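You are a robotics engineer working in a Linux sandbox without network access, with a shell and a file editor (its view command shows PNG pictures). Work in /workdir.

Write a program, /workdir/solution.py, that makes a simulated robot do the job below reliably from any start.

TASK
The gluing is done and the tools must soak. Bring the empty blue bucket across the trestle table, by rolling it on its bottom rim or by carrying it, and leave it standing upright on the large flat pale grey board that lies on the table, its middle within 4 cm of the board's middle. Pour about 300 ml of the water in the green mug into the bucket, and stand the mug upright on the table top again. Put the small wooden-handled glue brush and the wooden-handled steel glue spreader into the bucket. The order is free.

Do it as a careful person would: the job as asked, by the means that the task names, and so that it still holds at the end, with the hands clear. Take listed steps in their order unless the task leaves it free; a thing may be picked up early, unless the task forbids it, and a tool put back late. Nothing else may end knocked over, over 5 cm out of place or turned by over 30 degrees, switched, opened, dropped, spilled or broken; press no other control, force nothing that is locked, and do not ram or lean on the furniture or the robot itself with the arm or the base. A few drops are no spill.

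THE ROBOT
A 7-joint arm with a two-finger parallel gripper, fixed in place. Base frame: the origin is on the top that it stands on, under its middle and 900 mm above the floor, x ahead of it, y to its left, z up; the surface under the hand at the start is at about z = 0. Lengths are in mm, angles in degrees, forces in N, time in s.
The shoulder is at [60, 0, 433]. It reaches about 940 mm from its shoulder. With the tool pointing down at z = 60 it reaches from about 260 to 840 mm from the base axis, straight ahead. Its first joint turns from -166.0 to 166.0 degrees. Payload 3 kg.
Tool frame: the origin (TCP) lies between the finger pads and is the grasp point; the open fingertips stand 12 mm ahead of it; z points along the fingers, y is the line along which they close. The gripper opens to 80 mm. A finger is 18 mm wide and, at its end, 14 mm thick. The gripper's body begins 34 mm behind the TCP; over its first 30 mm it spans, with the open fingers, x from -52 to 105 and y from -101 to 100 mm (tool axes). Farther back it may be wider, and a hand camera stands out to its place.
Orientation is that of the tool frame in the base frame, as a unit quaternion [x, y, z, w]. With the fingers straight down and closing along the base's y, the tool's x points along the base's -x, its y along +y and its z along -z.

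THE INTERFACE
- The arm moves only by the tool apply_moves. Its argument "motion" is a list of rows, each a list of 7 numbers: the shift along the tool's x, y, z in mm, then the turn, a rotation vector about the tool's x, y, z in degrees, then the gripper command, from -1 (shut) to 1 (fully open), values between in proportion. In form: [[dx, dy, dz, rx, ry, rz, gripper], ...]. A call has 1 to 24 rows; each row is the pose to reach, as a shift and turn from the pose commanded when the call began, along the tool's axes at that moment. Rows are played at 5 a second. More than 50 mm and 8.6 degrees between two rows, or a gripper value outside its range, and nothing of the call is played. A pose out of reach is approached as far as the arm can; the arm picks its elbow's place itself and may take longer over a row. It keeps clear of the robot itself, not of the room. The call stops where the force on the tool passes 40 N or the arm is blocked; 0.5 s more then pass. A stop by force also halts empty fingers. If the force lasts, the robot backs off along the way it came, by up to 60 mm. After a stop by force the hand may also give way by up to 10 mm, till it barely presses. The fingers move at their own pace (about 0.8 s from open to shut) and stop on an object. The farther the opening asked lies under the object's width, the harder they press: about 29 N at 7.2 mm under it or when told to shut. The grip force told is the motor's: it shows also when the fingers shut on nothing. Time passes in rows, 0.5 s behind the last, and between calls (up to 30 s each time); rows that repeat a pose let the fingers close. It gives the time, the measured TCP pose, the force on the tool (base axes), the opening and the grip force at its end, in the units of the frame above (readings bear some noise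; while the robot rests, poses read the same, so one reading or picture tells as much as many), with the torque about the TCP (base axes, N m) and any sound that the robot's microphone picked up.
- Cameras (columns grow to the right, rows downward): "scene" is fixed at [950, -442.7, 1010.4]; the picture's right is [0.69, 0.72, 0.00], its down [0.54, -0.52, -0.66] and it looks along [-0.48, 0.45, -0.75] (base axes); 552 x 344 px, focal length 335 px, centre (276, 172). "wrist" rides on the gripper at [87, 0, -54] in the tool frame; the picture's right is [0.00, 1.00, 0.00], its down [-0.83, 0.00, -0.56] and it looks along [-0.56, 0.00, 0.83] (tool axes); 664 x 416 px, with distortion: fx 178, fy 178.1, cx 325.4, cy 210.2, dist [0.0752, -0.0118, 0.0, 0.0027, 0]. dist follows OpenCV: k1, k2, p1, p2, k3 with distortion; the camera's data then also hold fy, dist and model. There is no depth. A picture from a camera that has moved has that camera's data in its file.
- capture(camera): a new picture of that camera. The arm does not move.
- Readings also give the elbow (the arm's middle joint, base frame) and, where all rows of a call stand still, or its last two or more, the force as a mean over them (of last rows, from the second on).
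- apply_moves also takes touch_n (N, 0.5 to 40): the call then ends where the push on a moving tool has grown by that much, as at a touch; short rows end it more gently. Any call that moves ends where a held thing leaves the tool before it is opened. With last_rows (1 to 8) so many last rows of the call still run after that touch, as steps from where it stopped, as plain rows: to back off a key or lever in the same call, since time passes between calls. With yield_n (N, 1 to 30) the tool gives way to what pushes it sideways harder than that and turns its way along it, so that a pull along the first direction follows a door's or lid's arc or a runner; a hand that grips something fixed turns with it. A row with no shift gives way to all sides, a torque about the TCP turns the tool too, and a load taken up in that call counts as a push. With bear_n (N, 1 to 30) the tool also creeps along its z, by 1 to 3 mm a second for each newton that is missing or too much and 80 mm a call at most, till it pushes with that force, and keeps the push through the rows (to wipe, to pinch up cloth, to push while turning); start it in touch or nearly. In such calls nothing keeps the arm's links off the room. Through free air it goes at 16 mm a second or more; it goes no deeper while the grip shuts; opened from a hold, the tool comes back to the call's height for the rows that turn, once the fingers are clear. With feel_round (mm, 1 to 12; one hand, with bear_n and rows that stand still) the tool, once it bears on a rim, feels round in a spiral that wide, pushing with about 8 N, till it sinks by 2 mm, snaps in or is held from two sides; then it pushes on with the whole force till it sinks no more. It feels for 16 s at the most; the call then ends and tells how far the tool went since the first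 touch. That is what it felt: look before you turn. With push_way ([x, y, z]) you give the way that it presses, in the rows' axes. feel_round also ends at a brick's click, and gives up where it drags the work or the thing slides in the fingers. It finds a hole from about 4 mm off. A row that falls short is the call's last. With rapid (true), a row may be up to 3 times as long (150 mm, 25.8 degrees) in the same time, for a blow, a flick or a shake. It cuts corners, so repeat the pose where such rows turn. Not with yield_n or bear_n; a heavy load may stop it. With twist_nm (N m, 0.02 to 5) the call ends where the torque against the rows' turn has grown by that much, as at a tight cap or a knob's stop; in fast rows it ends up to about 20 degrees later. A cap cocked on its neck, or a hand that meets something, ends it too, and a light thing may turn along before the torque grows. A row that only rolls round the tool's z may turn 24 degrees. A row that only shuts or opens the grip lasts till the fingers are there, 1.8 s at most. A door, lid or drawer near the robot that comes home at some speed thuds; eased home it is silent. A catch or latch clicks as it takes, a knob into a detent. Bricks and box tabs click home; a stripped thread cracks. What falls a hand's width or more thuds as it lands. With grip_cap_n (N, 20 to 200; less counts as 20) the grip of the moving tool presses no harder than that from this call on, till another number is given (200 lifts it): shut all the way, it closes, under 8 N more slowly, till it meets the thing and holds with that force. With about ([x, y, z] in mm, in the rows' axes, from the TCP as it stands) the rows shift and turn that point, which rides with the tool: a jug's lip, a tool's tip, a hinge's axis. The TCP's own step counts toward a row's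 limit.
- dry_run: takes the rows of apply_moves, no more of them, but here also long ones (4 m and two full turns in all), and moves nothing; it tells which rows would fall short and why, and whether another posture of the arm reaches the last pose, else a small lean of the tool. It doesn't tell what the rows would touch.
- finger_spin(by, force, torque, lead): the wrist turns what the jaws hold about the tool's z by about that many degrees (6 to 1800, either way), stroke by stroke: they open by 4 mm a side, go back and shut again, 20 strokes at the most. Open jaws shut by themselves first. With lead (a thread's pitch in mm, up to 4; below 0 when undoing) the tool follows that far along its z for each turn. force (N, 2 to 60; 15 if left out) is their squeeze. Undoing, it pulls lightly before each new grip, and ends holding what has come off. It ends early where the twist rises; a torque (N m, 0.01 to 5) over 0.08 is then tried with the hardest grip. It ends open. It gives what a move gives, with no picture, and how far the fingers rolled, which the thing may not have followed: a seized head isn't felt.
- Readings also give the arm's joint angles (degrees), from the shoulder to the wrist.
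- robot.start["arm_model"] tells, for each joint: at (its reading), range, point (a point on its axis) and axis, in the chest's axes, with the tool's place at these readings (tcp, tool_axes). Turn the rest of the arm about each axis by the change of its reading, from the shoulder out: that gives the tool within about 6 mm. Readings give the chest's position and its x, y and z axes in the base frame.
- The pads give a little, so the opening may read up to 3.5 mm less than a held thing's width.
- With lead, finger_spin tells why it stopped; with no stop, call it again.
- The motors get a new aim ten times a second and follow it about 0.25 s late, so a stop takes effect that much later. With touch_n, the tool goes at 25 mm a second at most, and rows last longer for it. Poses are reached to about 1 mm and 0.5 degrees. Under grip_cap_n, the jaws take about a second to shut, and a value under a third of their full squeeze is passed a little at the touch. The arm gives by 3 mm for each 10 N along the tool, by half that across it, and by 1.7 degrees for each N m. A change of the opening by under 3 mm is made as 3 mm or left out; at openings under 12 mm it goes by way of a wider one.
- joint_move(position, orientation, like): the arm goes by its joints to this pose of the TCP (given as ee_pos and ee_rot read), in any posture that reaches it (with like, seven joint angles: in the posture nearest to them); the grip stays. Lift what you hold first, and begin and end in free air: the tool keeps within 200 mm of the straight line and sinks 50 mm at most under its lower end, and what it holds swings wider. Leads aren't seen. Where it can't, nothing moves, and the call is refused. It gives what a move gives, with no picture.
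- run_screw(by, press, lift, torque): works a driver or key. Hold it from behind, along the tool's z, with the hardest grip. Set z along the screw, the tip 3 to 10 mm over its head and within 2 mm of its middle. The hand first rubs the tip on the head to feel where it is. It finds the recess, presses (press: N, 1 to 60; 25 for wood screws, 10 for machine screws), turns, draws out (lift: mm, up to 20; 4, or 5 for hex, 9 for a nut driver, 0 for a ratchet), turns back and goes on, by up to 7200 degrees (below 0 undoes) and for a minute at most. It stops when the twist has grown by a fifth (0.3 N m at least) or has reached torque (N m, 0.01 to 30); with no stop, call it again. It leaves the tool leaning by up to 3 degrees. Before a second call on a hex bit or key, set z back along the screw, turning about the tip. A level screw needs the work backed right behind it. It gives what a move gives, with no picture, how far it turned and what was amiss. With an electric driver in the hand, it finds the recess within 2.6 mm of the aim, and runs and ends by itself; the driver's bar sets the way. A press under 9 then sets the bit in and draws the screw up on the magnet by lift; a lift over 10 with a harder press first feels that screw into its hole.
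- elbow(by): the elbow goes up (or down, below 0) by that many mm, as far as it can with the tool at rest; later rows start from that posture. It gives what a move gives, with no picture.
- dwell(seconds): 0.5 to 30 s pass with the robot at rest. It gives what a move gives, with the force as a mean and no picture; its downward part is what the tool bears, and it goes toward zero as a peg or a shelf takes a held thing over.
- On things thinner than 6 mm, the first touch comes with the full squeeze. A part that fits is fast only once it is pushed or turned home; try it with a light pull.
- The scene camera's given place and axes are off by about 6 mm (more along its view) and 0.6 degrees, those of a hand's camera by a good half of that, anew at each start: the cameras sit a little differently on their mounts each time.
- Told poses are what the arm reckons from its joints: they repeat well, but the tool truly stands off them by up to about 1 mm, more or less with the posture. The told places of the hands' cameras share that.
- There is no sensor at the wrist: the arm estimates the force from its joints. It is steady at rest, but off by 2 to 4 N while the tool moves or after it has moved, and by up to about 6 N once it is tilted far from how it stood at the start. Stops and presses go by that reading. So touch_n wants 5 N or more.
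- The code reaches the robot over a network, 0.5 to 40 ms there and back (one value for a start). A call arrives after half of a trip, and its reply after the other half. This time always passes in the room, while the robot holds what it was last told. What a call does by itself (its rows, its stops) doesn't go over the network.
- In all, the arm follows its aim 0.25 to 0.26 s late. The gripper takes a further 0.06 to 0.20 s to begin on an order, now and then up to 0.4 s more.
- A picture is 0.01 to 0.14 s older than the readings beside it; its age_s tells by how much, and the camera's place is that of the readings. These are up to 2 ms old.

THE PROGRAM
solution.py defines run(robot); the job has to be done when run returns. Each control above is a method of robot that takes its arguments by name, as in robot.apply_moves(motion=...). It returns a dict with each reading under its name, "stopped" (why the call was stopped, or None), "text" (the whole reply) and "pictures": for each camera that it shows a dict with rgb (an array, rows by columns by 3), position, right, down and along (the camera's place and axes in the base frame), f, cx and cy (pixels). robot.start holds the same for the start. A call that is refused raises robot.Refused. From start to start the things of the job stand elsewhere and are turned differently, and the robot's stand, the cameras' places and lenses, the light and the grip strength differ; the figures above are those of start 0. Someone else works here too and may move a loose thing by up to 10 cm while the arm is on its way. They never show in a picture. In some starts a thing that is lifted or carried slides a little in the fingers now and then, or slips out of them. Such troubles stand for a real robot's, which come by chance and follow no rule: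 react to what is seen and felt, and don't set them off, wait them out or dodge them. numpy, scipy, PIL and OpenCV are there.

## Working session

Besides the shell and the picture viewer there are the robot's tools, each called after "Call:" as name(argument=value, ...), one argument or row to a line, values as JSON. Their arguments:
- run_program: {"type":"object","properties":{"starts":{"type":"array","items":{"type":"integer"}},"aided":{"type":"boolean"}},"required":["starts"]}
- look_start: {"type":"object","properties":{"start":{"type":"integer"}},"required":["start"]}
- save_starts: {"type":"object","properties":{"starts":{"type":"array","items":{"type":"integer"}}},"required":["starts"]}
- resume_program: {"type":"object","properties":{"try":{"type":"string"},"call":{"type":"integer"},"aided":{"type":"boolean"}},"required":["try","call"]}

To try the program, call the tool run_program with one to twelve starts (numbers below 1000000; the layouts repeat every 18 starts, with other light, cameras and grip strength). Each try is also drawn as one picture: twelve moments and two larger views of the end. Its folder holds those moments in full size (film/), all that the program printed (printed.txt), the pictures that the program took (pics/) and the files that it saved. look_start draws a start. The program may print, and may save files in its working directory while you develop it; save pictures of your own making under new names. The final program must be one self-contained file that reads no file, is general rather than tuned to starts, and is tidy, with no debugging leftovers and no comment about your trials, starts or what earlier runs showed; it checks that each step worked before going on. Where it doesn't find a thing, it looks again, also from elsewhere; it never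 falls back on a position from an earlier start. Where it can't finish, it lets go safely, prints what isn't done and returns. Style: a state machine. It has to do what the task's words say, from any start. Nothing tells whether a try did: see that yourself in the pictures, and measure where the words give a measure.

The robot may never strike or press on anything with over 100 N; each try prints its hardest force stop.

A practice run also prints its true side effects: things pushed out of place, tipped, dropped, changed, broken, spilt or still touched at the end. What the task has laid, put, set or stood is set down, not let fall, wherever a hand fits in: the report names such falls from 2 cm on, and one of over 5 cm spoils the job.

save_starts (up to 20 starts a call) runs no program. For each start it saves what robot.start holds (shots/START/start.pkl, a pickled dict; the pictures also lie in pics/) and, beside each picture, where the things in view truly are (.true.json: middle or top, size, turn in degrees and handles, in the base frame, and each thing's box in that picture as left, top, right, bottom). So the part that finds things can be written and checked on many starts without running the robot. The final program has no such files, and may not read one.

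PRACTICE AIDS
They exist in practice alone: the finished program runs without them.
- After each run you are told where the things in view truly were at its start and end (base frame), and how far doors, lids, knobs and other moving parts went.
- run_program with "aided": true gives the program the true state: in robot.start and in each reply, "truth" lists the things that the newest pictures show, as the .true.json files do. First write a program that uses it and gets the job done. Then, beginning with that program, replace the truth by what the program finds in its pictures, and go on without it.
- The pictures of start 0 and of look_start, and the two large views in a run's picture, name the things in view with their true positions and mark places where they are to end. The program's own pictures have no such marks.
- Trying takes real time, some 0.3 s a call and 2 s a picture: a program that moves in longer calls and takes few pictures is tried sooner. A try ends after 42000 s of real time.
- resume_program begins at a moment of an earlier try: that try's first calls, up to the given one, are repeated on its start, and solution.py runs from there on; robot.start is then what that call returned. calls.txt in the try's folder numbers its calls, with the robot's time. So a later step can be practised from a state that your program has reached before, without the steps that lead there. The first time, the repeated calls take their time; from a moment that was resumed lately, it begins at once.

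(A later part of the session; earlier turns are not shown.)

Call:
run_program(
  starts=[18,19,20,21,22,23,24,25,26],
  aided=true,
)

```text
start 18: the program ran to its end; ended at 53 s after 42 calls; force stops 0; side effects: none; picture: runs/007_start18/film.png
truly, at the start (base frame, mm): washing bucket middle [444.0, -147.0, 125.0], turned 153.0 degrees; board offcut middle [150.0, 477.0, 4.0], turned -69.0 degrees; mug middle [370.0, 109.0, 60.0], turned 46.0 degrees; trestle table top [359.0, 58.0, 0.0], turned -127.0 degrees; glue brush middle [870.0, 110.0, 8.0], turned -45.0 degrees; glue spreader middle [649.0, 252.0, 9.0], turned -35.0 degrees
truly, at the end (base frame, mm): washing bucket middle [444.0, -147.0, 125.0], turned 153.0 degrees; board offcut middle [150.0, 477.0, 4.0], turned -69.0 degrees; mug middle [370.0, 109.0, 60.0], turned 46.0 degrees; glue brush middle [870.0, 110.0, 8.0], turned -45.0 degrees; glue spreader middle [649.0, 252.0, 9.0], turned -35.0 degrees; cup hinge middle [705.0, 17.0, 7.0], turned -27.0 degrees; washing bucket handle middle [489.0, -58.0, 93.0], turned to 131.6 degrees (shut -132.0, open 132.0); glue jar lid middle [743.0, -288.0, 197.0], turned -145.0 degrees; cup hinge middle [800.0, -113.0, 7.0], turned -117.0 degrees
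truly, parts that move: washing bucket handle turns from -132 (shut) to 132 (open) degrees: 131.6 at the start, 131.6 to 131.6 on the way, 131.6 at the end
9.0, 252.0, 9.0], "size": [210.0, 70.0, 18.0], "yaw": -35.0, "tilt": 0, "foot_top_z": [0.0, 18.0]}, {"name": "washing bucket handle", "centre": [489.0, -58.0, 93.0], "handles": [[498.0, -40.0, 76.0]], "moves": "turns", "axis": [-0.89, 0.45, 0.0], "pivot": [444.0, -147.0, 182.0], "now": 131.6, "shut_open": [-132.0, 132.0]}, {"name": "teak lipping", "centre": [369.0, 338.0, 6.0], "size": [240.0, 35.0, 12.0], "yaw": -123.0, "tilt": 0, "foot_top_z": [0.0, 12.0]}, {"name": "cup hinge", "centre": [705.0, 17.0, 7.0], "size": [98.0, 60.0, 14.0], "yaw": -27.0, "tilt": 0, "foot_top_z": [0.0, 14.0]}]}
SHOT {"tag": "glue brush", "p": [714.6, 91.3, 260.4], "R": [[-0.9915519430530979, -0.12971016666166785, 0.0001299701068754187], [-0.12971016666166785, 0.9915499435129922, -0.0019955410255641207], [0.0001299701068754187, -0.0019955410255641207, -0.9999980004598945]], "w": 80.0, "truth": [{"name": "washing bucket", "centre": [444.0, -147.0, 125.0], "size": [240.0, 240.0, 250.0], "yaw": 153.0, "tilt": 0, "foot_top_z": [0.0, 250.0]}, {"name": "board offcut", "centre": [150.0, 477.0, 4.0], "size": [250.0, 360.0, 8.0], "yaw": -69.0, "tilt": 0, "foot_top_z": [0.0, 8.0]}, {"name": "mug", "centre": [370.0, 109.0, 60.0], "size": [143.0, 100.0, 120.0], "yaw": 46.0, "tilt": 0, "foot_top_z": [0.0, 120.0]}, {"name": "glue brush", "centre": [870.0, 110.0, 8.0], "size": [200.0, 30.0, 15.0], "yaw": -45.0, "tilt": 0, "foot_top_z": [0.0, 15.0]}, {"name": "glue spreader", "centre": [649.0, 252.0, 9.0], "size": [210.0, 70.0, 18.0], "yaw": -35.0, "tilt": 0, "foot_top_z": [0.0, 18.0]}, {"name": "cup hinge", "centre": [705.0, 17.0, 7.0], "size": [98.0, 60.0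, 14.0], "yaw": -27.0, "tilt": 0, "foot_top_z": [0.0, 14.0]}, {"name": "washing bucket handle", "centre": [489.0, -58.0, 93.0], "handles": [[498.0, -40.0, 76.0]], "moves": "turns", "axis": [-0.89, 0.45, 0.0], "pivot": [444.0, -147.0, 182.0], "now": 131.6, "shut_open": [-132.0, 132.0]}, {"name": "cup hinge", "centre": [800.0, -113.0, 7.0], "size": [98.0, 60.0, 14.0], "yaw": -117.0, "tilt": 0, "foot_top_z": [0.0, 14.0]}, {"name": "carpenter pencil", "centre": [899.0, -123.0, 4.0], "size": [150.0, 12.0, 7.0], "yaw": -117.0, "tilt": 0, "foot_top_z": [0.0, 7.0]}, {"name": "glue jar lid", "centre": [743.0, -288.0, 197.0], "size": [116.0, 116.0, 22.0], "yaw": -145.0, "tilt": 0, "foot_top_z": [186.0, 208.0]}, {"name": "glue jar", "centre": [743.0, -288.0, 103.0], "size": [164.0, 156.0, 205.0], "yaw": -145.0, "tilt": 0, "foot_top_z": [0.0, 205.0]}]}

start 19: the program ran to its end; ended at 49 s after 42 calls; force stops 0; side effects: none; picture: runs/007_start19/film.png
truly, at the start (base frame, mm): washing bucket middle [457.0, -31.0, 125.0], turned 136.0 degrees; board offcut middle [64.0, 416.0, 4.0], turned -48.0 degrees; mug middle [405.0, 233.0, 60.0], turned 95.0 degrees; trestle table top [324.0, 93.0, 0.0], turned -127.0 degrees; glue brush middle [803.0, 115.0, 8.0], turned 97.0 degrees; glue spreader middle [566.0, 291.0, 9.0], turned 134.0 degrees; glue jar lid middle [708.0, -253.0, 197.0], turned -145.0 degrees
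truly, at the end (base frame, mm): washing bucket middle [457.0, -31.0, 125.0], turned 136.0 degrees; board offcut middle [64.0, 416.0, 4.0], turned -48.0 degrees; mug middle [405.0, 233.0, 60.0], turned 95.0 degrees; glue brush middle [803.0, 115.0, 8.0], turned 97.0 degrees; glue spreader middle [566.0, 291.0, 9.0], turned 134.0 degrees; washing bucket handle middle [527.0, 40.0, 93.0], turned to 131.6 degrees (shut -132.0, open 132.0); cup hinge middle [669.0, 52.0, 7.0], turned -27.0 degrees; glue jar lid middle [708.0, -253.0, 197.0], turned -145.0 degrees; cup hinge middle [765.0, -78.0, 7.0], turned -117.0 degrees; carpenter pencil middle [863.0, -88.0, 4.0], turned -117.0 degrees
truly, parts that move: washing bucket handle turns from -132 (shut) to 132 (open) degrees: 131.6 at the start, 131.6 to 131.6 on the way, 131.6 at the end
 "centre": [566.0, 291.0, 9.0], "size": [210.0, 70.0, 18.0], "yaw": 134.0, "tilt": 0, "foot_top_z": [0.0, 18.0]}, {"name": "washing bucket handle", "centre": [527.0, 40.0, 93.0], "handles": [[541.0, 54.0, 76.0]], "moves": "turns", "axis": [-0.71, 0.7, 0.0], "pivot": [457.0, -31.0, 182.0], "now": 131.6, "shut_open": [-132.0, 132.0]}, {"name": "teak lipping", "centre": [334.0, 373.0, 6.0], "size": [240.0, 35.0, 12.0], "yaw": -123.0, "tilt": 0, "foot_top_z": [0.0, 12.0]}, {"name": "cup hinge", "centre": [669.0, 52.0, 7.0], "size": [98.0, 60.0, 14.0], "yaw": -27.0, "tilt": 0, "foot_top_z": [0.0, 14.0]}]}
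SHOT {"tag": "glue brush", "p": [712.7, 102.6, 260.4], "R": [[-0.9899265368424626, -0.14156791995572626, -0.00199391436557361], [-0.14156791995572626, 0.9899285347526485, -0.00014185162320213055], [0.00199391436557361, 0.00014185162320213055, -0.9999980020898138]], "w": 80.0, "truth": [{"name": "washing bucket", "centre": [457.0, -31.0, 125.0], "size": [240.0, 240.0, 250.0], "yaw": 136.0, "tilt": 0, "foot_top_z": [0.0, 250.0]}, {"name": "board offcut", "centre": [64.0, 416.0, 4.0], "size": [250.0, 360.0, 8.0], "yaw": -48.0, "tilt": 0, "foot_top_z": [0.0, 8.0]}, {"name": "mug", "centre": [405.0, 233.0, 60.0], "size": [143.0, 100.0, 120.0], "yaw": 95.0, "tilt": 0, "foot_top_z": [0.0, 120.0]}, {"name": "glue brush", "centre": [803.0, 115.0, 8.0], "size": [200.0, 30.0, 15.0], "yaw": 97.0, "tilt": 0, "foot_top_z": [0.0, 15.0]}, {"name": "glue spreader", "centre": [566.0, 291.0, 9.0], "size": [210.0, 70.0, 18.0], "yaw": 134.0, "tilt": 0, "foot_top_z": [0.0, 18.0]}, {"name": "washing bucket handle", "centre": [527.0, 40.0, 93.0], "handles": [[541.0, 54.0, 76.0]], "moves": "turns", "axis": [-0.71, 0.7, 0.0], "pivot": [457.0, -31.0, 182.0], "now": 131.6, "shut_open": [-132.0, 132.0]}, {"name": "cup hinge", "centre": [669.0, 52.0, 7.0], "size": [98.0, 60.0, 14.0], "yaw": -27.0, "tilt": 0, "foot_top_z": [0.0, 14.0]}, {"name": "cup hinge", "centre": [765.0, -78.0, 7.0], "size": [98.0, 60.0, 14.0], "yaw": -117.0, "tilt": 0, "foot_top_z": [0.0, 14.0]}, {"name": "carpenter pencil", "centre": [863.0, -88.0, 4.0], "size": [150.0, 12.0, 7.0], "yaw": -117.0, "tilt": 0, "foot_top_z": [0.0, 7.0]}, {"name": "glue jar lid", "centre": [708.0, -253.0, 197.0], "size": [116.0, 116.0, 22.0], "yaw": -145.0, "tilt": 0, "foot_top_z": [186.0, 208.0]}, {"name": "glue jar", "centre": [708.0, -253.0, 103.0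], "size": [164.0, 156.0, 205.0], "yaw": -145.0, "tilt": 0, "foot_top_z": [0.0, 205.0]}]}

start 20: the program ran to its end; ended at 54 s after 42 calls; force stops 0; side effects: none; picture: runs/007_start20/film.png
truly, at the start (base frame, mm): washing bucket middle [359.0, -166.0, 125.0], turned -90.0 degrees; board offcut middle [148.0, 465.0, 4.0], turned -35.0 degrees; mug middle [493.0, 269.0, 60.0], turned 25.0 degrees; trestle table top [359.0, 58.0, 0.0], turned -127.0 degrees; glue brush middle [862.0, 55.0, 8.0], turned 144.0 degrees; glue spreader middle [629.0, 196.0, 9.0], turned 53.0 degrees
truly, at the end (base frame, mm): washing bucket middle [359.0, -166.0, 125.0], turned -90.0 degrees; board offcut middle [148.0, 465.0, 4.0], turned -35.0 degrees; mug middle [493.0, 269.0, 60.0], turned 25.0 degrees; glue brush middle [862.0, 55.0, 8.0], turned 144.0 degrees; glue spreader middle [629.0, 196.0, 9.0], turned 53.0 degrees; cup hinge middle [705.0, 17.0, 7.0], turned -27.0 degrees; glue jar lid middle [743.0, -288.0, 197.0], turned -145.0 degrees; cup hinge middle [800.0, -113.0, 7.0], turned -117.0 degrees; glue jar middle [743.0, -288.0, 103.0], turned -145.0 degrees; carpenter pencil middle [899.0, -123.0, 4.0], turned -117.0 degrees
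truly, parts that move: washing bucket handle turns from -132 (shut) to 132 (open) degrees: 131.6 at the start, 131.6 to 131.6 on the way, 131.6 at the end
 250.0]}, {"name": "board offcut", "centre": [148.0, 465.0, 4.0], "size": [250.0, 360.0, 8.0], "yaw": -35.0, "tilt": 0, "foot_top_z": [0.0, 8.0]}, {"name": "mug", "centre": [493.0, 269.0, 60.0], "size": [143.0, 100.0, 120.0], "yaw": 25.0, "tilt": 0, "foot_top_z": [0.0, 120.0]}, {"name": "glue brush", "centre": [862.0, 55.0, 8.0], "size": [200.0, 30.0, 15.0], "yaw": 144.0, "tilt": 0, "foot_top_z": [0.0, 15.0]}, {"name": "glue spreader", "centre": [629.0, 196.0, 9.0], "size": [210.0, 70.0, 18.0], "yaw": 53.0, "tilt": 0, "foot_top_z": [0.0, 18.0]}, {"name": "cup hinge", "centre": [705.0, 17.0, 7.0], "size": [98.0, 60.0, 14.0], "yaw": -27.0, "tilt": 0, "foot_top_z": [0.0, 14.0]}, {"name": "teak lipping", "centre": [369.0, 338.0, 6.0], "size": [240.0, 35.0, 12.0], "yaw": -123.0, "tilt": 0, "foot_top_z": [0.0, 12.0]}]}
SHOT {"tag": "glue brush", "p": [719.7, 45.3, 260.3], "R": [[-0.9980798471870064, -0.06194041332238388, 6.194041332238388e-05], [-0.06194041332238388, 0.9980778491091572, -0.0019980778491091576], [6.194041332238388e-05, -0.0019980778491091576, -0.9999980019221512]], "w": 80.1, "truth": [{"name": "washing bucket", "centre": [359.0, -166.0, 125.0], "size": [240.0, 240.0, 250.0], "yaw": -90.0, "tilt": 0, "foot_top_z": [0.0, 250.0]}, {"name": "board offcut", "centre": [148.0, 465.0, 4.0], "size": [250.0, 360.0, 8.0], "yaw": -35.0, "tilt": 0, "foot_top_z": [0.0, 8.0]}, {"name": "mug", "centre": [493.0, 269.0, 60.0], "size": [143.0, 100.0, 120.0], "yaw": 25.0, "tilt": 0, "foot_top_z": [0.0, 120.0]}, {"name": "glue brush", "centre": [862.0, 55.0, 8.0], "size": [200.0, 30.0, 15.0], "yaw": 144.0, "tilt": 0, "foot_top_z":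 [0.0, 15.0]}, {"name": "glue spreader", "centre": [629.0, 196.0, 9.0], "size": [210.0, 70.0, 18.0], "yaw": 53.0, "tilt": 0, "foot_top_z": [0.0, 18.0]}, {"name": "cup hinge", "centre": [705.0, 17.0, 7.0], "size": [98.0, 60.0, 14.0], "yaw": -27.0, "tilt": 0, "foot_top_z": [0.0, 14.0]}, {"name": "cup hinge", "centre": [800.0, -113.0, 7.0], "size": [98.0, 60.0, 14.0], "yaw": -117.0, "tilt": 0, "foot_top_z": [0.0, 14.0]}, {"name": "glue jar lid", "centre": [743.0, -288.0, 197.0], "size": [116.0, 116.0, 22.0], "yaw": -145.0, "tilt": 0, "foot_top_z": [186.0, 208.0]}, {"name": "carpenter pencil", "centre": [899.0, -123.0, 4.0], "size": [150.0, 12.0, 7.0], "yaw": -117.0, "tilt": 0, "foot_top_z": [0.0, 7.0]}, {"name": "glue jar", "centre": [743.0, -288.0, 103.0], "size": [164.0, 156.0, 205.0], "yaw": -145.0, "tilt": 0, "foot_top_z": [0.0, 205.0]}]}

start 21: the program ran to its end; ended at 54 s after 42 calls; force stops 0; side effects: none; picture: runs/007_start21/film.png
truly, at the start (base frame, mm): washing bucket middle [273.0, -436.0, 125.0], turned 2.0 degrees; board offcut middle [303.0, 300.0, 4.0], turned 98.0 degrees; mug middle [478.0, -202.0, 60.0], turned 63.0 degrees; trestle table top [295.0, -163.0, 0.0], turned -172.0 degrees; glue brush middle [633.0, -483.0, 8.0], turned -101.0 degrees; glue spreader middle [637.0, -231.0, 9.0], turned -80.0 degrees
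truly, at the end (base frame, mm): washing bucket middle [273.0, -436.0, 125.0], turned 2.0 degrees; board offcut middle [303.0, 300.0, 4.0], turned 98.0 degrees; mug middle [478.0, -202.0, 60.0], turned 63.0 degrees; glue brush middle [633.0, -483.0, 8.0], turned -101.0 degrees; glue spreader middle [637.0, -231.0, 9.0], turned -80.0 degrees; cup hinge middle [510.0, -437.0, 7.0], turned -72.0 degrees; glue jar lid middle [321.0, -679.0, 197.0], turned 170.0 degrees; cup hinge middle [486.0, -596.0, 7.0], turned -162.0 degrees; washing bucket handle middle [277.0, -536.0, 93.0], turned to 131.6 degrees (shut -132.0, open 132.0); carpenter pencil middle [548.0, -673.0, 4.0], turned -162.0 degrees
truly, parts that move: washing bucket handle turns from -132 (shut) to 132 (open) degrees: 131.6 at the start, 131.6 to 131.6 on the way, 131.6 at the end
: 63.0, "tilt": 0, "foot_top_z": [0.0, 120.0]}, {"name": "glue brush", "centre": [633.0, -483.0, 8.0], "size": [200.0, 30.0, 15.0], "yaw": -101.0, "tilt": 0, "foot_top_z": [0.0, 15.0]}, {"name": "glue spreader", "centre": [637.0, -231.0, 9.0], "size": [210.0, 70.0, 18.0], "yaw": -80.0, "tilt": 0, "foot_top_z": [0.0, 18.0]}, {"name": "cup hinge", "centre": [510.0, -437.0, 7.0], "size": [98.0, 60.0, 14.0], "yaw": -72.0, "tilt": 0, "foot_top_z": [0.0, 14.0]}, {"name": "teak lipping", "centre": [500.0, 27.0, 6.0], "size": [240.0, 35.0, 12.0], "yaw": -168.0, "tilt": 0, "foot_top_z": [0.0, 12.0]}]}
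SHOT {"tag": "glue brush", "p": [569.2, -433.7, 260.5], "R": [[-0.7938854950532678, 0.6080659937670776, 0.0012521853234278672], [0.60806199317499, 0.7938854950532678, -0.0025363753835567666], [-0.0025363753835567666, -0.0012521853234278672, -0.9999959994079123]], "w": 80.0, "truth": [{"name": "washing bucket", "centre": [273.0, -436.0, 125.0], "size": [240.0, 240.0, 250.0], "yaw": 2.0, "tilt": 0, "foot_top_z": [0.0, 250.0]}, {"name": "board offcut", "centre": [303.0, 300.0, 4.0], "size": [250.0, 360.0, 8.0], "yaw": 98.0, "tilt": 0, "foot_top_z": [0.0, 8.0]}, {"name": "mug", "centre": [478.0, -202.0, 60.0], "size": [143.0, 100.0, 120.0], "yaw": 63.0, "tilt": 0, "foot_top_z": [0.0, 120.0]}, {"name": "glue brush", "centre": [633.0, -483.0, 8.0], "size": [200.0, 30.0, 15.0], "yaw": -101.0, "tilt": 0, "foot_top_z": [0.0, 15.0]}, {"name": "glue spreader", "centre": [637.0, -231.0, 9.0], "size": [210.0, 70.0, 18.0], "yaw": -80.0, "tilt": 0, "foot_top_z": [0.0, 18.0]}, {"name": "cup hinge", "centre": [510.0, -437.0, 7.0], "size": [98.0, 60.0, 14.0], "yaw": -72.0, "tilt": 0, "foot_top_z": [0.0, 14.0]}, {"name": "cup hinge", "centre": [486.0, -596.0, 7.0], "size": [98.0, 60.0, 14.0], "yaw": -162.0, "tilt": 0, "foot_top_z": [0.0, 14.0]}, {"name": "carpenter pencil", "centre": [548.0, -673.0, 4.0], "size": [150.0, 12.0, 7.0], "yaw": -162.0, "tilt": 0, "foot_top_z": [0.0, 7.0]}, {"name": "washing bucket handle", "centre": [277.0, -536.0, 93.0], "handles": [[278.0, -556.0, 76.0]], "moves": "turns", "axis": [1.0, 0.04, 0.0], "pivot": [273.0, -436.0, 182.0], "now": 131.6, "shut_open": [-132.0, 132.0]}, {"name": "glue jar lid", "centre": [321.0, -679.0, 197.0], "size": [116.0, 116.0, 22.0], "yaw": 170.0, "tilt": 0, "foot_top_z": [186.0, 208.0]}, {"name": "glue jar", "centre": [321.0, -679.0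, 103.0], "size": [164.0, 156.0, 205.0], "yaw": 170.0, "tilt": 0, "foot_top_z": [0.0, 205.0]}]}

start 22: the program ran to its end; ended at 53 s after 42 calls; force stops 2, the hardest at 105 N; side effects: none; picture: runs/007_start22/film.png
truly, at the start (base frame, mm): washing bucket middle [489.0, -126.0, 125.0], turned 45.0 degrees; board offcut middle [126.0, 488.0, 4.0], turned -52.0 degrees; mug middle [366.0, 60.0, 60.0], turned -171.0 degrees; glue brush middle [839.0, 82.0, 8.0], turned -27.0 degrees; glue spreader middle [559.0, 267.0, 9.0], turned -124.0 degrees; glue jar lid middle [743.0, -288.0, 197.0], turned -145.0 degrees; washing bucket handle middle [559.0, -197.0, 93.0], turned to 131.6 degrees (shut -132.0, open 132.0)
truly, at the end (base frame, mm): washing bucket middle [485.0, -122.0, 125.0], turned 44.0 degrees; board offcut middle [126.0, 488.0, 4.0], turned -52.0 degrees; mug middle [366.0, 60.0, 60.0], turned -171.0 degrees; glue brush middle [839.0, 82.0, 8.0], turned -27.0 degrees; glue spreader middle [559.0, 267.0, 9.0], turned -124.0 degrees; cup hinge middle [705.0, 17.0, 7.0], turned -27.0 degrees; glue jar lid middle [743.0, -288.0, 197.0], turned -145.0 degrees; cup hinge middle [800.0, -113.0, 7.0], turned -117.0 degrees; washing bucket handle middle [555.0, -194.0, 93.0], turned to 131.6 degrees (shut -132.0, open 132.0)
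truly, parts that move: washing bucket handle turns from -132 (shut) to 132 (open) degrees: 131.6 at the start, 131.6 to 131.6 on the way, 131.6 at the end
": -171.0, "tilt": 0, "foot_top_z": [0.0, 120.0]}, {"name": "glue brush", "centre": [839.0, 82.0, 8.0], "size": [200.0, 30.0, 15.0], "yaw": -27.0, "tilt": 0, "foot_top_z": [0.0, 15.0]}, {"name": "glue spreader", "centre": [559.0, 267.0, 9.0], "size": [210.0, 70.0, 18.0], "yaw": -124.0, "tilt": 0, "foot_top_z": [0.0, 18.0]}, {"name": "teak lipping", "centre": [369.0, 338.0, 6.0], "size": [240.0, 35.0, 12.0], "yaw": -123.0, "tilt": 0, "foot_top_z": [0.0, 12.0]}, {"name": "cup hinge", "centre": [705.0, 17.0, 7.0], "size": [98.0, 60.0, 14.0], "yaw": -27.0, "tilt": 0, "foot_top_z": [0.0, 14.0]}]}
SHOT {"tag": "glue brush", "p": [716.2, 70.0, 260.2], "R": [[-0.9948011505027954, -0.10183628720995076, 0.0002038764508707723], [-0.10183628720995076, 0.9947931553478593, -0.003993579890586305], [0.0002038764508707723, -0.003993579890586305, -0.9999920048450639]], "w": 80.0, "truth": [{"name": "washing bucket", "centre": [485.0, -122.0, 125.0], "size": [240.0, 240.0, 250.0], "yaw": 44.0, "tilt": 0, "foot_top_z": [0.0, 250.0]}, {"name": "board offcut", "centre": [126.0, 488.0, 4.0], "size": [250.0, 360.0, 8.0], "yaw": -52.0, "tilt": 0, "foot_top_z": [0.0, 8.0]}, {"name": "mug", "centre": [366.0, 60.0, 60.0], "size": [143.0, 100.0, 120.0], "yaw": -171.0, "tilt": 0, "foot_top_z": [0.0, 120.0]}, {"name": "glue brush", "centre": [839.0, 82.0, 8.0], "size": [200.0, 30.0, 15.0], "yaw": -27.0, "tilt": 0, "foot_top_z": [0.0, 15.0]}, {"name": "glue spreader", "centre": [559.0, 267.0, 9.0], "size": [210.0, 70.0, 18.0], "yaw": -124.0, "tilt": 0, "foot_top_z": [0.0, 18.0]}, {"name": "cup hinge", "centre": [705.0, 17.0, 7.0], "size": [98.0, 60.0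, 14.0], "yaw": -27.0, "tilt": 0, "foot_top_z": [0.0, 14.0]}, {"name": "cup hinge", "centre": [800.0, -113.0, 7.0], "size": [98.0, 60.0, 14.0], "yaw": -117.0, "tilt": 0, "foot_top_z": [0.0, 14.0]}, {"name": "washing bucket handle", "centre": [555.0, -194.0, 93.0], "handles": [[568.0, -209.0, 76.0]], "moves": "turns", "axis": [0.72, 0.69, 0.0], "pivot": [485.0, -122.0, 182.0], "now": 131.6, "shut_open": [-132.0, 132.0]}, {"name": "glue jar lid", "centre": [743.0, -288.0, 197.0], "size": [116.0, 116.0, 22.0], "yaw": -145.0, "tilt": 0, "foot_top_z": [186.0, 208.0]}, {"name": "carpenter pencil", "centre": [899.0, -123.0, 4.0], "size": [150.0, 12.0, 7.0], "yaw": -117.0, "tilt": 0, "foot_top_z": [0.0, 7.0]}, {"name": "glue jar", "centre": [743.0, -288.0, 103.0], "size": [164.0, 156.0, 205.0], "yaw": -145.0, "tilt": 0, "foot_top_z": [0.0, 205.0]}]}

start 23: the program ran to its end; ended at 53 s after 42 calls; force stops 0; side effects: none; picture: runs/007_start23/film.png
truly, at the start (base frame, mm): washing bucket middle [537.0, -149.0, 125.0], turned -130.0 degrees; board offcut middle [118.0, 476.0, 4.0], turned 27.0 degrees; mug middle [452.0, 128.0, 60.0], turned 88.0 degrees; trestle table top [359.0, 58.0, 0.0], turned -127.0 degrees; glue brush middle [812.0, 120.0, 8.0], turned -69.0 degrees; glue spreader middle [578.0, 314.0, 9.0], turned 128.0 degrees; washing bucket handle middle [460.0, -85.0, 93.0], turned to 131.6 degrees (shut -132.0, open 132.0)
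truly, at the end (base frame, mm): washing bucket middle [537.0, -149.0, 125.0], turned -130.0 degrees; board offcut middle [118.0, 476.0, 4.0], turned 27.0 degrees; mug middle [452.0, 128.0, 60.0], turned 88.0 degrees; glue brush middle [812.0, 120.0, 8.0], turned -69.0 degrees; glue spreader middle [578.0, 314.0, 9.0], turned 128.0 degrees; cup hinge middle [705.0, 17.0, 7.0], turned -27.0 degrees; washing bucket handle middle [460.0, -85.0, 93.0], turned to 131.6 degrees (shut -132.0, open 132.0); glue jar lid middle [743.0, -288.0, 197.0], turned -145.0 degrees; cup hinge middle [800.0, -113.0, 7.0], turned -117.0 degrees
truly, parts that move: washing bucket handle turns from -132 (shut) to 132 (open) degrees: 131.6 at the start, 131.6 to 131.6 on the way, 131.6 at the end
": [240.0, 240.0, 250.0], "yaw": -130.0, "tilt": 0, "foot_top_z": [0.0, 250.0]}, {"name": "board offcut", "centre": [118.0, 476.0, 4.0], "size": [250.0, 360.0, 8.0], "yaw": 27.0, "tilt": 0, "foot_top_z": [0.0, 8.0]}, {"name": "mug", "centre": [452.0, 128.0, 60.0], "size": [143.0, 100.0, 120.0], "yaw": 88.0, "tilt": 0, "foot_top_z": [0.0, 120.0]}, {"name": "glue brush", "centre": [812.0, 120.0, 8.0], "size": [200.0, 30.0, 15.0], "yaw": -69.0, "tilt": 0, "foot_top_z": [0.0, 15.0]}, {"name": "glue spreader", "centre": [578.0, 314.0, 9.0], "size": [210.0, 70.0, 18.0], "yaw": 128.0, "tilt": 0, "foot_top_z": [0.0, 18.0]}, {"name": "teak lipping", "centre": [369.0, 338.0, 6.0], "size": [240.0, 35.0, 12.0], "yaw": -123.0, "tilt": 0, "foot_top_z": [0.0, 12.0]}, {"name": "cup hinge", "centre": [705.0, 17.0, 7.0], "size": [98.0, 60.0, 14.0], "yaw": -27.0, "tilt": 0, "foot_top_z": [0.0, 14.0]}]}
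SHOT {"tag": "glue brush", "p": [713.3, 104.6, 260.3], "R": [[-0.9884455157858939, -0.1515765889666278, 0.0], [-0.1515765889666278, 0.9884455157858939, 0.0], [-0.0, 0.0, -0.9999999999999999]], "w": 80.0, "truth": [{"name": "washing bucket", "centre": [537.0, -149.0, 125.0], "size": [240.0, 240.0, 250.0], "yaw": -130.0, "tilt": 0, "foot_top_z": [0.0, 250.0]}, {"name": "board offcut", "centre": [118.0, 476.0, 4.0], "size": [250.0, 360.0, 8.0], "yaw": 27.0, "tilt": 0, "foot_top_z": [0.0, 8.0]}, {"name": "mug", "centre": [452.0, 128.0, 60.0], "size": [143.0, 100.0, 120.0], "yaw": 88.0, "tilt": 0, "foot_top_z": [0.0, 120.0]}, {"name": "glue brush", "centre": [812.0, 120.0, 8.0], "size": [200.0, 30.0, 15.0], "yaw": -69.0, "tilt": 0, "foot_top_z": [0.0, 15.0]}, {"name": "glue spreader", "centre": [578.0, 314.0, 9.0], "size": [210.0, 70.0, 18.0], "yaw": 128.0, "tilt": 0, "foot_top_z": [0.0, 18.0]}, {"name": "cup hinge", "centre": [705.0, 17.0, 7.0], "size": [98.0, 60.0, 14.0], "yaw": -27.0, "tilt": 0, "foot_top_z": [0.0, 14.0]}, {"name": "cup hinge", "centre": [800.0, -113.0, 7.0], "size": [98.0, 60.0, 14.0], "yaw": -117.0, "tilt": 0, "foot_top_z": [0.0, 14.0]}, {"name": "carpenter pencil", "centre": [899.0, -123.0, 4.0], "size": [150.0, 12.0, 7.0], "yaw": -117.0, "tilt": 0, "foot_top_z": [0.0, 7.0]}, {"name": "glue jar lid", "centre": [743.0, -288.0, 197.0], "size": [116.0, 116.0, 22.0], "yaw": -145.0, "tilt": 0, "foot_top_z": [186.0, 208.0]}, {"name": "glue jar", "centre": [743.0, -288.0, 103.0], "size": [164.0, 156.0, 205.0], "yaw": -145.0, "tilt": 0, "foot_top_z": [0.0, 205.0]}]}

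start 24: the program ran to its end; ended at 54 s after 42 calls; force stops 0; side effects: none; picture: runs/007_start24/film.png
truly, at the start (base frame, mm): washing bucket middle [491.0, -208.0, 125.0], turned 148.0 degrees; board offcut middle [158.0, 443.0, 4.0], turned -132.0 degrees; mug middle [399.0, 40.0, 60.0], turned -173.0 degrees; trestle table top [359.0, -13.0, 0.0], turned -127.0 degrees; glue brush middle [812.0, 11.0, 8.0], turned 146.0 degrees; glue spreader middle [575.0, 180.0, 9.0], turned 3.0 degrees
truly, at the end (base frame, mm): washing bucket middle [492.0, -212.0, 125.0], turned 149.0 degrees; board offcut middle [158.0, 443.0, 4.0], turned -132.0 degrees; mug middle [399.0, 40.0, 60.0], turned -173.0 degrees; glue brush middle [812.0, 11.0, 8.0], turned 146.0 degrees; glue spreader middle [575.0, 180.0, 9.0], turned 3.0 degrees; washing bucket handle middle [544.0, -127.0, 93.0], turned to 131.6 degrees (shut -132.0, open 132.0); cup hinge middle [705.0, -54.0, 7.0], turned -27.0 degrees; glue jar lid middle [743.0, -359.0, 197.0], turned -145.0 degrees; cup hinge middle [800.0, -184.0, 7.0], turned -117.0 degrees
truly, parts that move: washing bucket handle turns from -132 (shut) to 132 (open) degrees: 131.6 at the start, 131.6 to 131.6 on the way, 131.6 at the end
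575.0, 180.0, 9.0], "size": [210.0, 70.0, 18.0], "yaw": 3.0, "tilt": 0, "foot_top_z": [0.0, 18.0]}, {"name": "teak lipping", "centre": [369.0, 267.0, 6.0], "size": [240.0, 35.0, 12.0], "yaw": -123.0, "tilt": 0, "foot_top_z": [0.0, 12.0]}, {"name": "washing bucket handle", "centre": [544.0, -127.0, 93.0], "handles": [[554.0, -110.0, 76.0]], "moves": "turns", "axis": [-0.85, 0.52, 0.0], "pivot": [492.0, -212.0, 182.0], "now": 131.6, "shut_open": [-132.0, 132.0]}, {"name": "cup hinge", "centre": [705.0, -54.0, 7.0], "size": [98.0, 60.0, 14.0], "yaw": -27.0, "tilt": 0, "foot_top_z": [0.0, 14.0]}]}
SHOT {"tag": "glue brush", "p": [719.2, 8.7, 260.0], "R": [[-0.9998300146187427, -0.018002451789146133, 0.00398165757744834], [-0.017994452477086968, 0.9998360141027871, 0.002035824919056961], [-0.004017654481714573, 0.001963831110524495, -0.9999900008599261]], "w": 80.1, "truth": [{"name": "washing bucket", "centre": [492.0, -212.0, 125.0], "size": [240.0, 240.0, 250.0], "yaw": 149.0, "tilt": 0, "foot_top_z": [0.0, 250.0]}, {"name": "board offcut", "centre": [158.0, 443.0, 4.0], "size": [250.0, 360.0, 8.0], "yaw": -132.0, "tilt": 0, "foot_top_z": [0.0, 8.0]}, {"name": "mug", "centre": [399.0, 40.0, 60.0], "size": [143.0, 100.0, 120.0], "yaw": -173.0, "tilt": 0, "foot_top_z": [0.0, 120.0]}, {"name": "glue brush", "centre": [812.0, 11.0, 8.0], "size": [200.0, 30.0, 15.0], "yaw": 146.0, "tilt": 0, "foot_top_z": [0.0, 15.0]}, {"name": "glue spreader", "centre": [575.0, 180.0, 9.0], "size": [210.0, 70.0, 18.0], "yaw": 3.0, "tilt": 0, "foot_top_z": [0.0, 18.0]}, {"name": "cup hinge", "centre": [705.0, -54.0, 7.0], "size": [98.0, 60.0, 14.0], "yaw": -27.0, "tilt": 0, "foot_top_z": [0.0, 14.0]}, {"name": "washing bucket handle", "centre": [544.0, -127.0, 93.0], "handles": [[554.0, -110.0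, 76.0]], "moves": "turns", "axis": [-0.85, 0.52, 0.0], "pivot": [492.0, -212.0, 182.0], "now": 131.6, "shut_open": [-132.0, 132.0]}, {"name": "cup hinge", "centre": [800.0, -184.0, 7.0], "size": [98.0, 60.0, 14.0], "yaw": -117.0, "tilt": 0, "foot_top_z": [0.0, 14.0]}, {"name": "glue jar lid", "centre": [743.0, -359.0, 197.0], "size": [116.0, 116.0, 22.0], "yaw": -145.0, "tilt": 0, "foot_top_z": [186.0, 208.0]}, {"name": "carpenter pencil", "centre": [899.0, -194.0, 4.0], "size": [150.0, 12.0, 7.0], "yaw": -117.0, "tilt": 0, "foot_top_z": [0.0, 7.0]}, {"name": "glue jar", "centre": [743.0, -359.0, 103.0], "size": [164.0, 156.0, 205.0], "yaw": -145.0, "tilt": 0, "foot_top_z": [0.0, 205.0]}]}

start 25: the program ran to its end; ended at 54 s after 42 calls; force stops 0; side effects: none; picture: runs/007_start25/film.png
truly, at the start (base frame, mm): washing bucket middle [509.0, -168.0, 125.0], turned 45.0 degrees; board offcut middle [61.0, 388.0, 4.0], turned 118.0 degrees; mug middle [388.0, 81.0, 60.0], turned -22.0 degrees; trestle table top [324.0, 22.0, 0.0], turned -127.0 degrees; glue brush middle [796.0, 14.0, 8.0], turned 151.0 degrees; glue spreader middle [614.0, 217.0, 9.0], turned -35.0 degrees; glue jar lid middle [708.0, -323.0, 197.0], turned -145.0 degrees; washing bucket handle middle [580.0, -238.0, 93.0], turned to 131.6 degrees (shut -132.0, open 132.0)
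truly, at the end (base frame, mm): washing bucket middle [510.0, -175.0, 125.0], turned 45.0 degrees; board offcut middle [61.0, 388.0, 4.0], turned 118.0 degrees; mug middle [388.0, 81.0, 60.0], turned -22.0 degrees; glue brush middle [796.0, 14.0, 8.0], turned 151.0 degrees; glue spreader middle [614.0, 217.0, 9.0], turned -35.0 degrees; cup hinge middle [669.0, -18.0, 7.0], turned -27.0 degrees; glue jar lid middle [708.0, -323.0, 197.0], turned -145.0 degrees; cup hinge middle [765.0, -148.0, 7.0], turned -117.0 degrees; washing bucket handle middle [581.0, -246.0, 93.0], turned to 131.6 degrees (shut -132.0, open 132.0); carpenter pencil middle [863.0, -159.0, 4.0], turned -117.0 degrees; glue jar middle [708.0, -323.0, 103.0], turned -145.0 degrees
truly, parts that move: washing bucket handle turns from -132 (shut) to 132 (open) degrees: 131.6 at the start, 131.6 to 131.6 on the way, 131.6 at the end
-22.0, "tilt": 0, "foot_top_z": [0.0, 120.0]}, {"name": "glue brush", "centre": [796.0, 14.0, 8.0], "size": [200.0, 30.0, 15.0], "yaw": 151.0, "tilt": 0, "foot_top_z": [0.0, 15.0]}, {"name": "glue spreader", "centre": [614.0, 217.0, 9.0], "size": [210.0, 70.0, 18.0], "yaw": -35.0, "tilt": 0, "foot_top_z": [0.0, 18.0]}, {"name": "teak lipping", "centre": [334.0, 302.0, 6.0], "size": [240.0, 35.0, 12.0], "yaw": -123.0, "tilt": 0, "foot_top_z": [0.0, 12.0]}, {"name": "cup hinge", "centre": [669.0, -18.0, 7.0], "size": [98.0, 60.0, 14.0], "yaw": -27.0, "tilt": 0, "foot_top_z": [0.0, 14.0]}]}
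SHOT {"tag": "glue brush", "p": [716.4, 13.1, 260.2], "R": [[-0.9997980203999395, -0.019997980203999392, -0.0019997980203999397], [-0.019997980203999392, 0.9998000201979598, -1.9997980203999394e-05], [0.0019997980203999397, 1.9997980203999394e-05, -0.9999980002019795]], "w": 79.9, "truth": [{"name": "washing bucket", "centre": [510.0, -175.0, 125.0], "size": [240.0, 240.0, 250.0], "yaw": 45.0, "tilt": 0, "foot_top_z": [0.0, 250.0]}, {"name": "board offcut", "centre": [61.0, 388.0, 4.0], "size": [250.0, 360.0, 8.0], "yaw": 118.0, "tilt": 0, "foot_top_z": [0.0, 8.0]}, {"name": "mug", "centre": [388.0, 81.0, 60.0], "size": [143.0, 100.0, 120.0], "yaw": -22.0, "tilt": 0, "foot_top_z": [0.0, 120.0]}, {"name": "glue brush", "centre": [796.0, 14.0, 8.0], "size": [200.0, 30.0, 15.0], "yaw": 151.0, "tilt": 0, "foot_top_z": [0.0, 15.0]}, {"name": "glue spreader", "centre": [614.0, 217.0, 9.0], "size": [210.0, 70.0, 18.0], "yaw": -35.0, "tilt": 0, "foot_top_z": [0.0, 18.0]}, {"name": "cup hinge", "centre": [669.0, -18.0, 7.0], "size": [98.0, 60.0, 14.0], "yaw": -27.0, "tilt": 0, "foot_top_z": [0.0, 14.0]}, {"name": "cup hinge", "centre": [765.0, -148.0, 7.0], "size": [98.0, 60.0, 14.0], "yaw": -117.0, "tilt": 0, "foot_top_z": [0.0, 14.0]}, {"name": "washing bucket handle", "centre": [581.0, -246.0, 93.0], "handles": [[595.0, -259.0, 76.0]], "moves": "turns", "axis": [0.71, 0.71, 0.0], "pivot": [510.0, -175.0, 182.0], "now": 131.6, "shut_open": [-132.0, 132.0]}, {"name": "glue jar lid", "centre": [708.0, -323.0, 197.0], "size": [116.0, 116.0, 22.0], "yaw": -145.0, "tilt": 0, "foot_top_z": [186.0, 208.0]}, {"name": "carpenter pencil", "centre": [863.0, -159.0, 4.0], "size": [150.0, 12.0, 7.0], "yaw": -117.0, "tilt": 0, "foot_top_z": [0.0, 7.0]}, {"name": "glue jar", "centre": [708.0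, -323.0, 103.0], "size": [164.0, 156.0, 205.0], "yaw": -145.0, "tilt": 0, "foot_top_z": [0.0, 205.0]}]}

start 26: the program ran to its end; ended at 54 s after 42 calls; force stops 1, the hardest at 40 N; side effects: none; picture: runs/007_start26/film.png
truly, at the start (base frame, mm): washing bucket middle [444.0, -57.0, 125.0], turned -128.0 degrees; board offcut middle [48.0, 533.0, 4.0], turned -78.0 degrees; mug middle [278.0, 143.0, 60.0], turned 11.0 degrees; glue brush middle [883.0, 74.0, 8.0], turned 145.0 degrees; glue spreader middle [505.0, 380.0, 9.0], turned -48.0 degrees
truly, at the end (base frame, mm): washing bucket middle [444.0, -60.0, 125.0], turned -127.0 degrees; board offcut middle [48.0, 533.0, 4.0], turned -78.0 degrees; mug middle [278.0, 143.0, 60.0], turned 11.0 degrees; glue brush middle [883.0, 74.0, 8.0], turned 145.0 degrees; glue spreader middle [505.0, 380.0, 9.0], turned -48.0 degrees; glue jar lid middle [672.0, -217.0, 197.0], turned -145.0 degrees; cup hinge middle [634.0, 88.0, 7.0], turned -27.0 degrees; cup hinge middle [730.0, -42.0, 7.0], turned -117.0 degrees; carpenter pencil middle [828.0, -53.0, 4.0], turned -117.0 degrees; glue jar middle [672.0, -217.0, 103.0], turned -145.0 degrees
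truly, parts that move: washing bucket handle turns from -132 (shut) to 132 (open) degrees: 131.6 at the start, 131.6 to 131.6 on the way, 131.6 at the end
 "centre": [505.0, 380.0, 9.0], "size": [210.0, 70.0, 18.0], "yaw": -48.0, "tilt": 0, "foot_top_z": [0.0, 18.0]}, {"name": "teak lipping", "centre": [299.0, 408.0, 6.0], "size": [240.0, 35.0, 12.0], "yaw": -123.0, "tilt": 0, "foot_top_z": [0.0, 12.0]}, {"name": "washing bucket handle", "centre": [365.0, 0.0, 93.0], "handles": [[349.0, 12.0, 76.0]], "moves": "turns", "axis": [-0.61, -0.8, 0.0], "pivot": [444.0, -60.0, 182.0], "now": 131.6, "shut_open": [-132.0, 132.0]}, {"name": "cup hinge", "centre": [634.0, 88.0, 7.0], "size": [98.0, 60.0, 14.0], "yaw": -27.0, "tilt": 0, "foot_top_z": [0.0, 14.0]}]}
SHOT {"tag": "glue brush", "p": [716.6, 59.4, 260.1], "R": [[-0.9962994486178439, -0.08592680309366094, 0.001998297746364208], [-0.08592680309366094, 0.9963014489158882, 8.601281590957051e-05], [-0.001998297746364208, -8.601281590957051e-05, -0.9999979997019554]], "w": 80.0, "truth": [{"name": "washing bucket", "centre": [444.0, -60.0, 125.0], "size": [240.0, 240.0, 250.0], "yaw": -127.0, "tilt": 0, "foot_top_z": [0.0, 250.0]}, {"name": "board offcut", "centre": [48.0, 533.0, 4.0], "size": [250.0, 360.0, 8.0], "yaw": -78.0, "tilt": 0, "foot_top_z": [0.0, 8.0]}, {"name": "mug", "centre": [278.0, 143.0, 60.0], "size": [143.0, 100.0, 120.0], "yaw": 11.0, "tilt": 0, "foot_top_z": [0.0, 120.0]}, {"name": "glue brush", "centre": [883.0, 74.0, 8.0], "size": [200.0, 30.0, 15.0], "yaw": 145.0, "tilt": 0, "foot_top_z": [0.0, 15.0]}, {"name": "glue spreader", "centre": [505.0, 380.0, 9.0], "size": [210.0, 70.0, 18.0], "yaw": -48.0, "tilt": 0, "foot_top_z": [0.0, 18.0]}, {"name": "cup hinge", "centre": [634.0, 88.0, 7.0], "size": [98.0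, 60.0, 14.0], "yaw": -27.0, "tilt": 0, "foot_top_z": [0.0, 14.0]}, {"name": "cup hinge", "centre": [730.0, -42.0, 7.0], "size": [98.0, 60.0, 14.0], "yaw": -117.0, "tilt": 0, "foot_top_z": [0.0, 14.0]}, {"name": "glue jar lid", "centre": [672.0, -217.0, 197.0], "size": [116.0, 116.0, 22.0], "yaw": -145.0, "tilt": 0, "foot_top_z": [186.0, 208.0]}, {"name": "carpenter pencil", "centre": [828.0, -53.0, 4.0], "size": [150.0, 12.0, 7.0], "yaw": -117.0, "tilt": 0, "foot_top_z": [0.0, 7.0]}, {"name": "glue jar", "centre": [672.0, -217.0, 103.0], "size": [164.0, 156.0, 205.0], "yaw": -145.0, "tilt": 0, "foot_top_z": [0.0, 205.0]}, {"name": "washing bucket handle", "centre": [365.0, 0.0, 93.0], "handles": [[349.0, 12.0, 76.0]], "moves": "turns", "axis": [-0.61, -0.8, 0.0], "pivot": [444.0, -60.0, 182.0], "now": 131.6, "shut_open": [-132.0, 132.0]}]}
```

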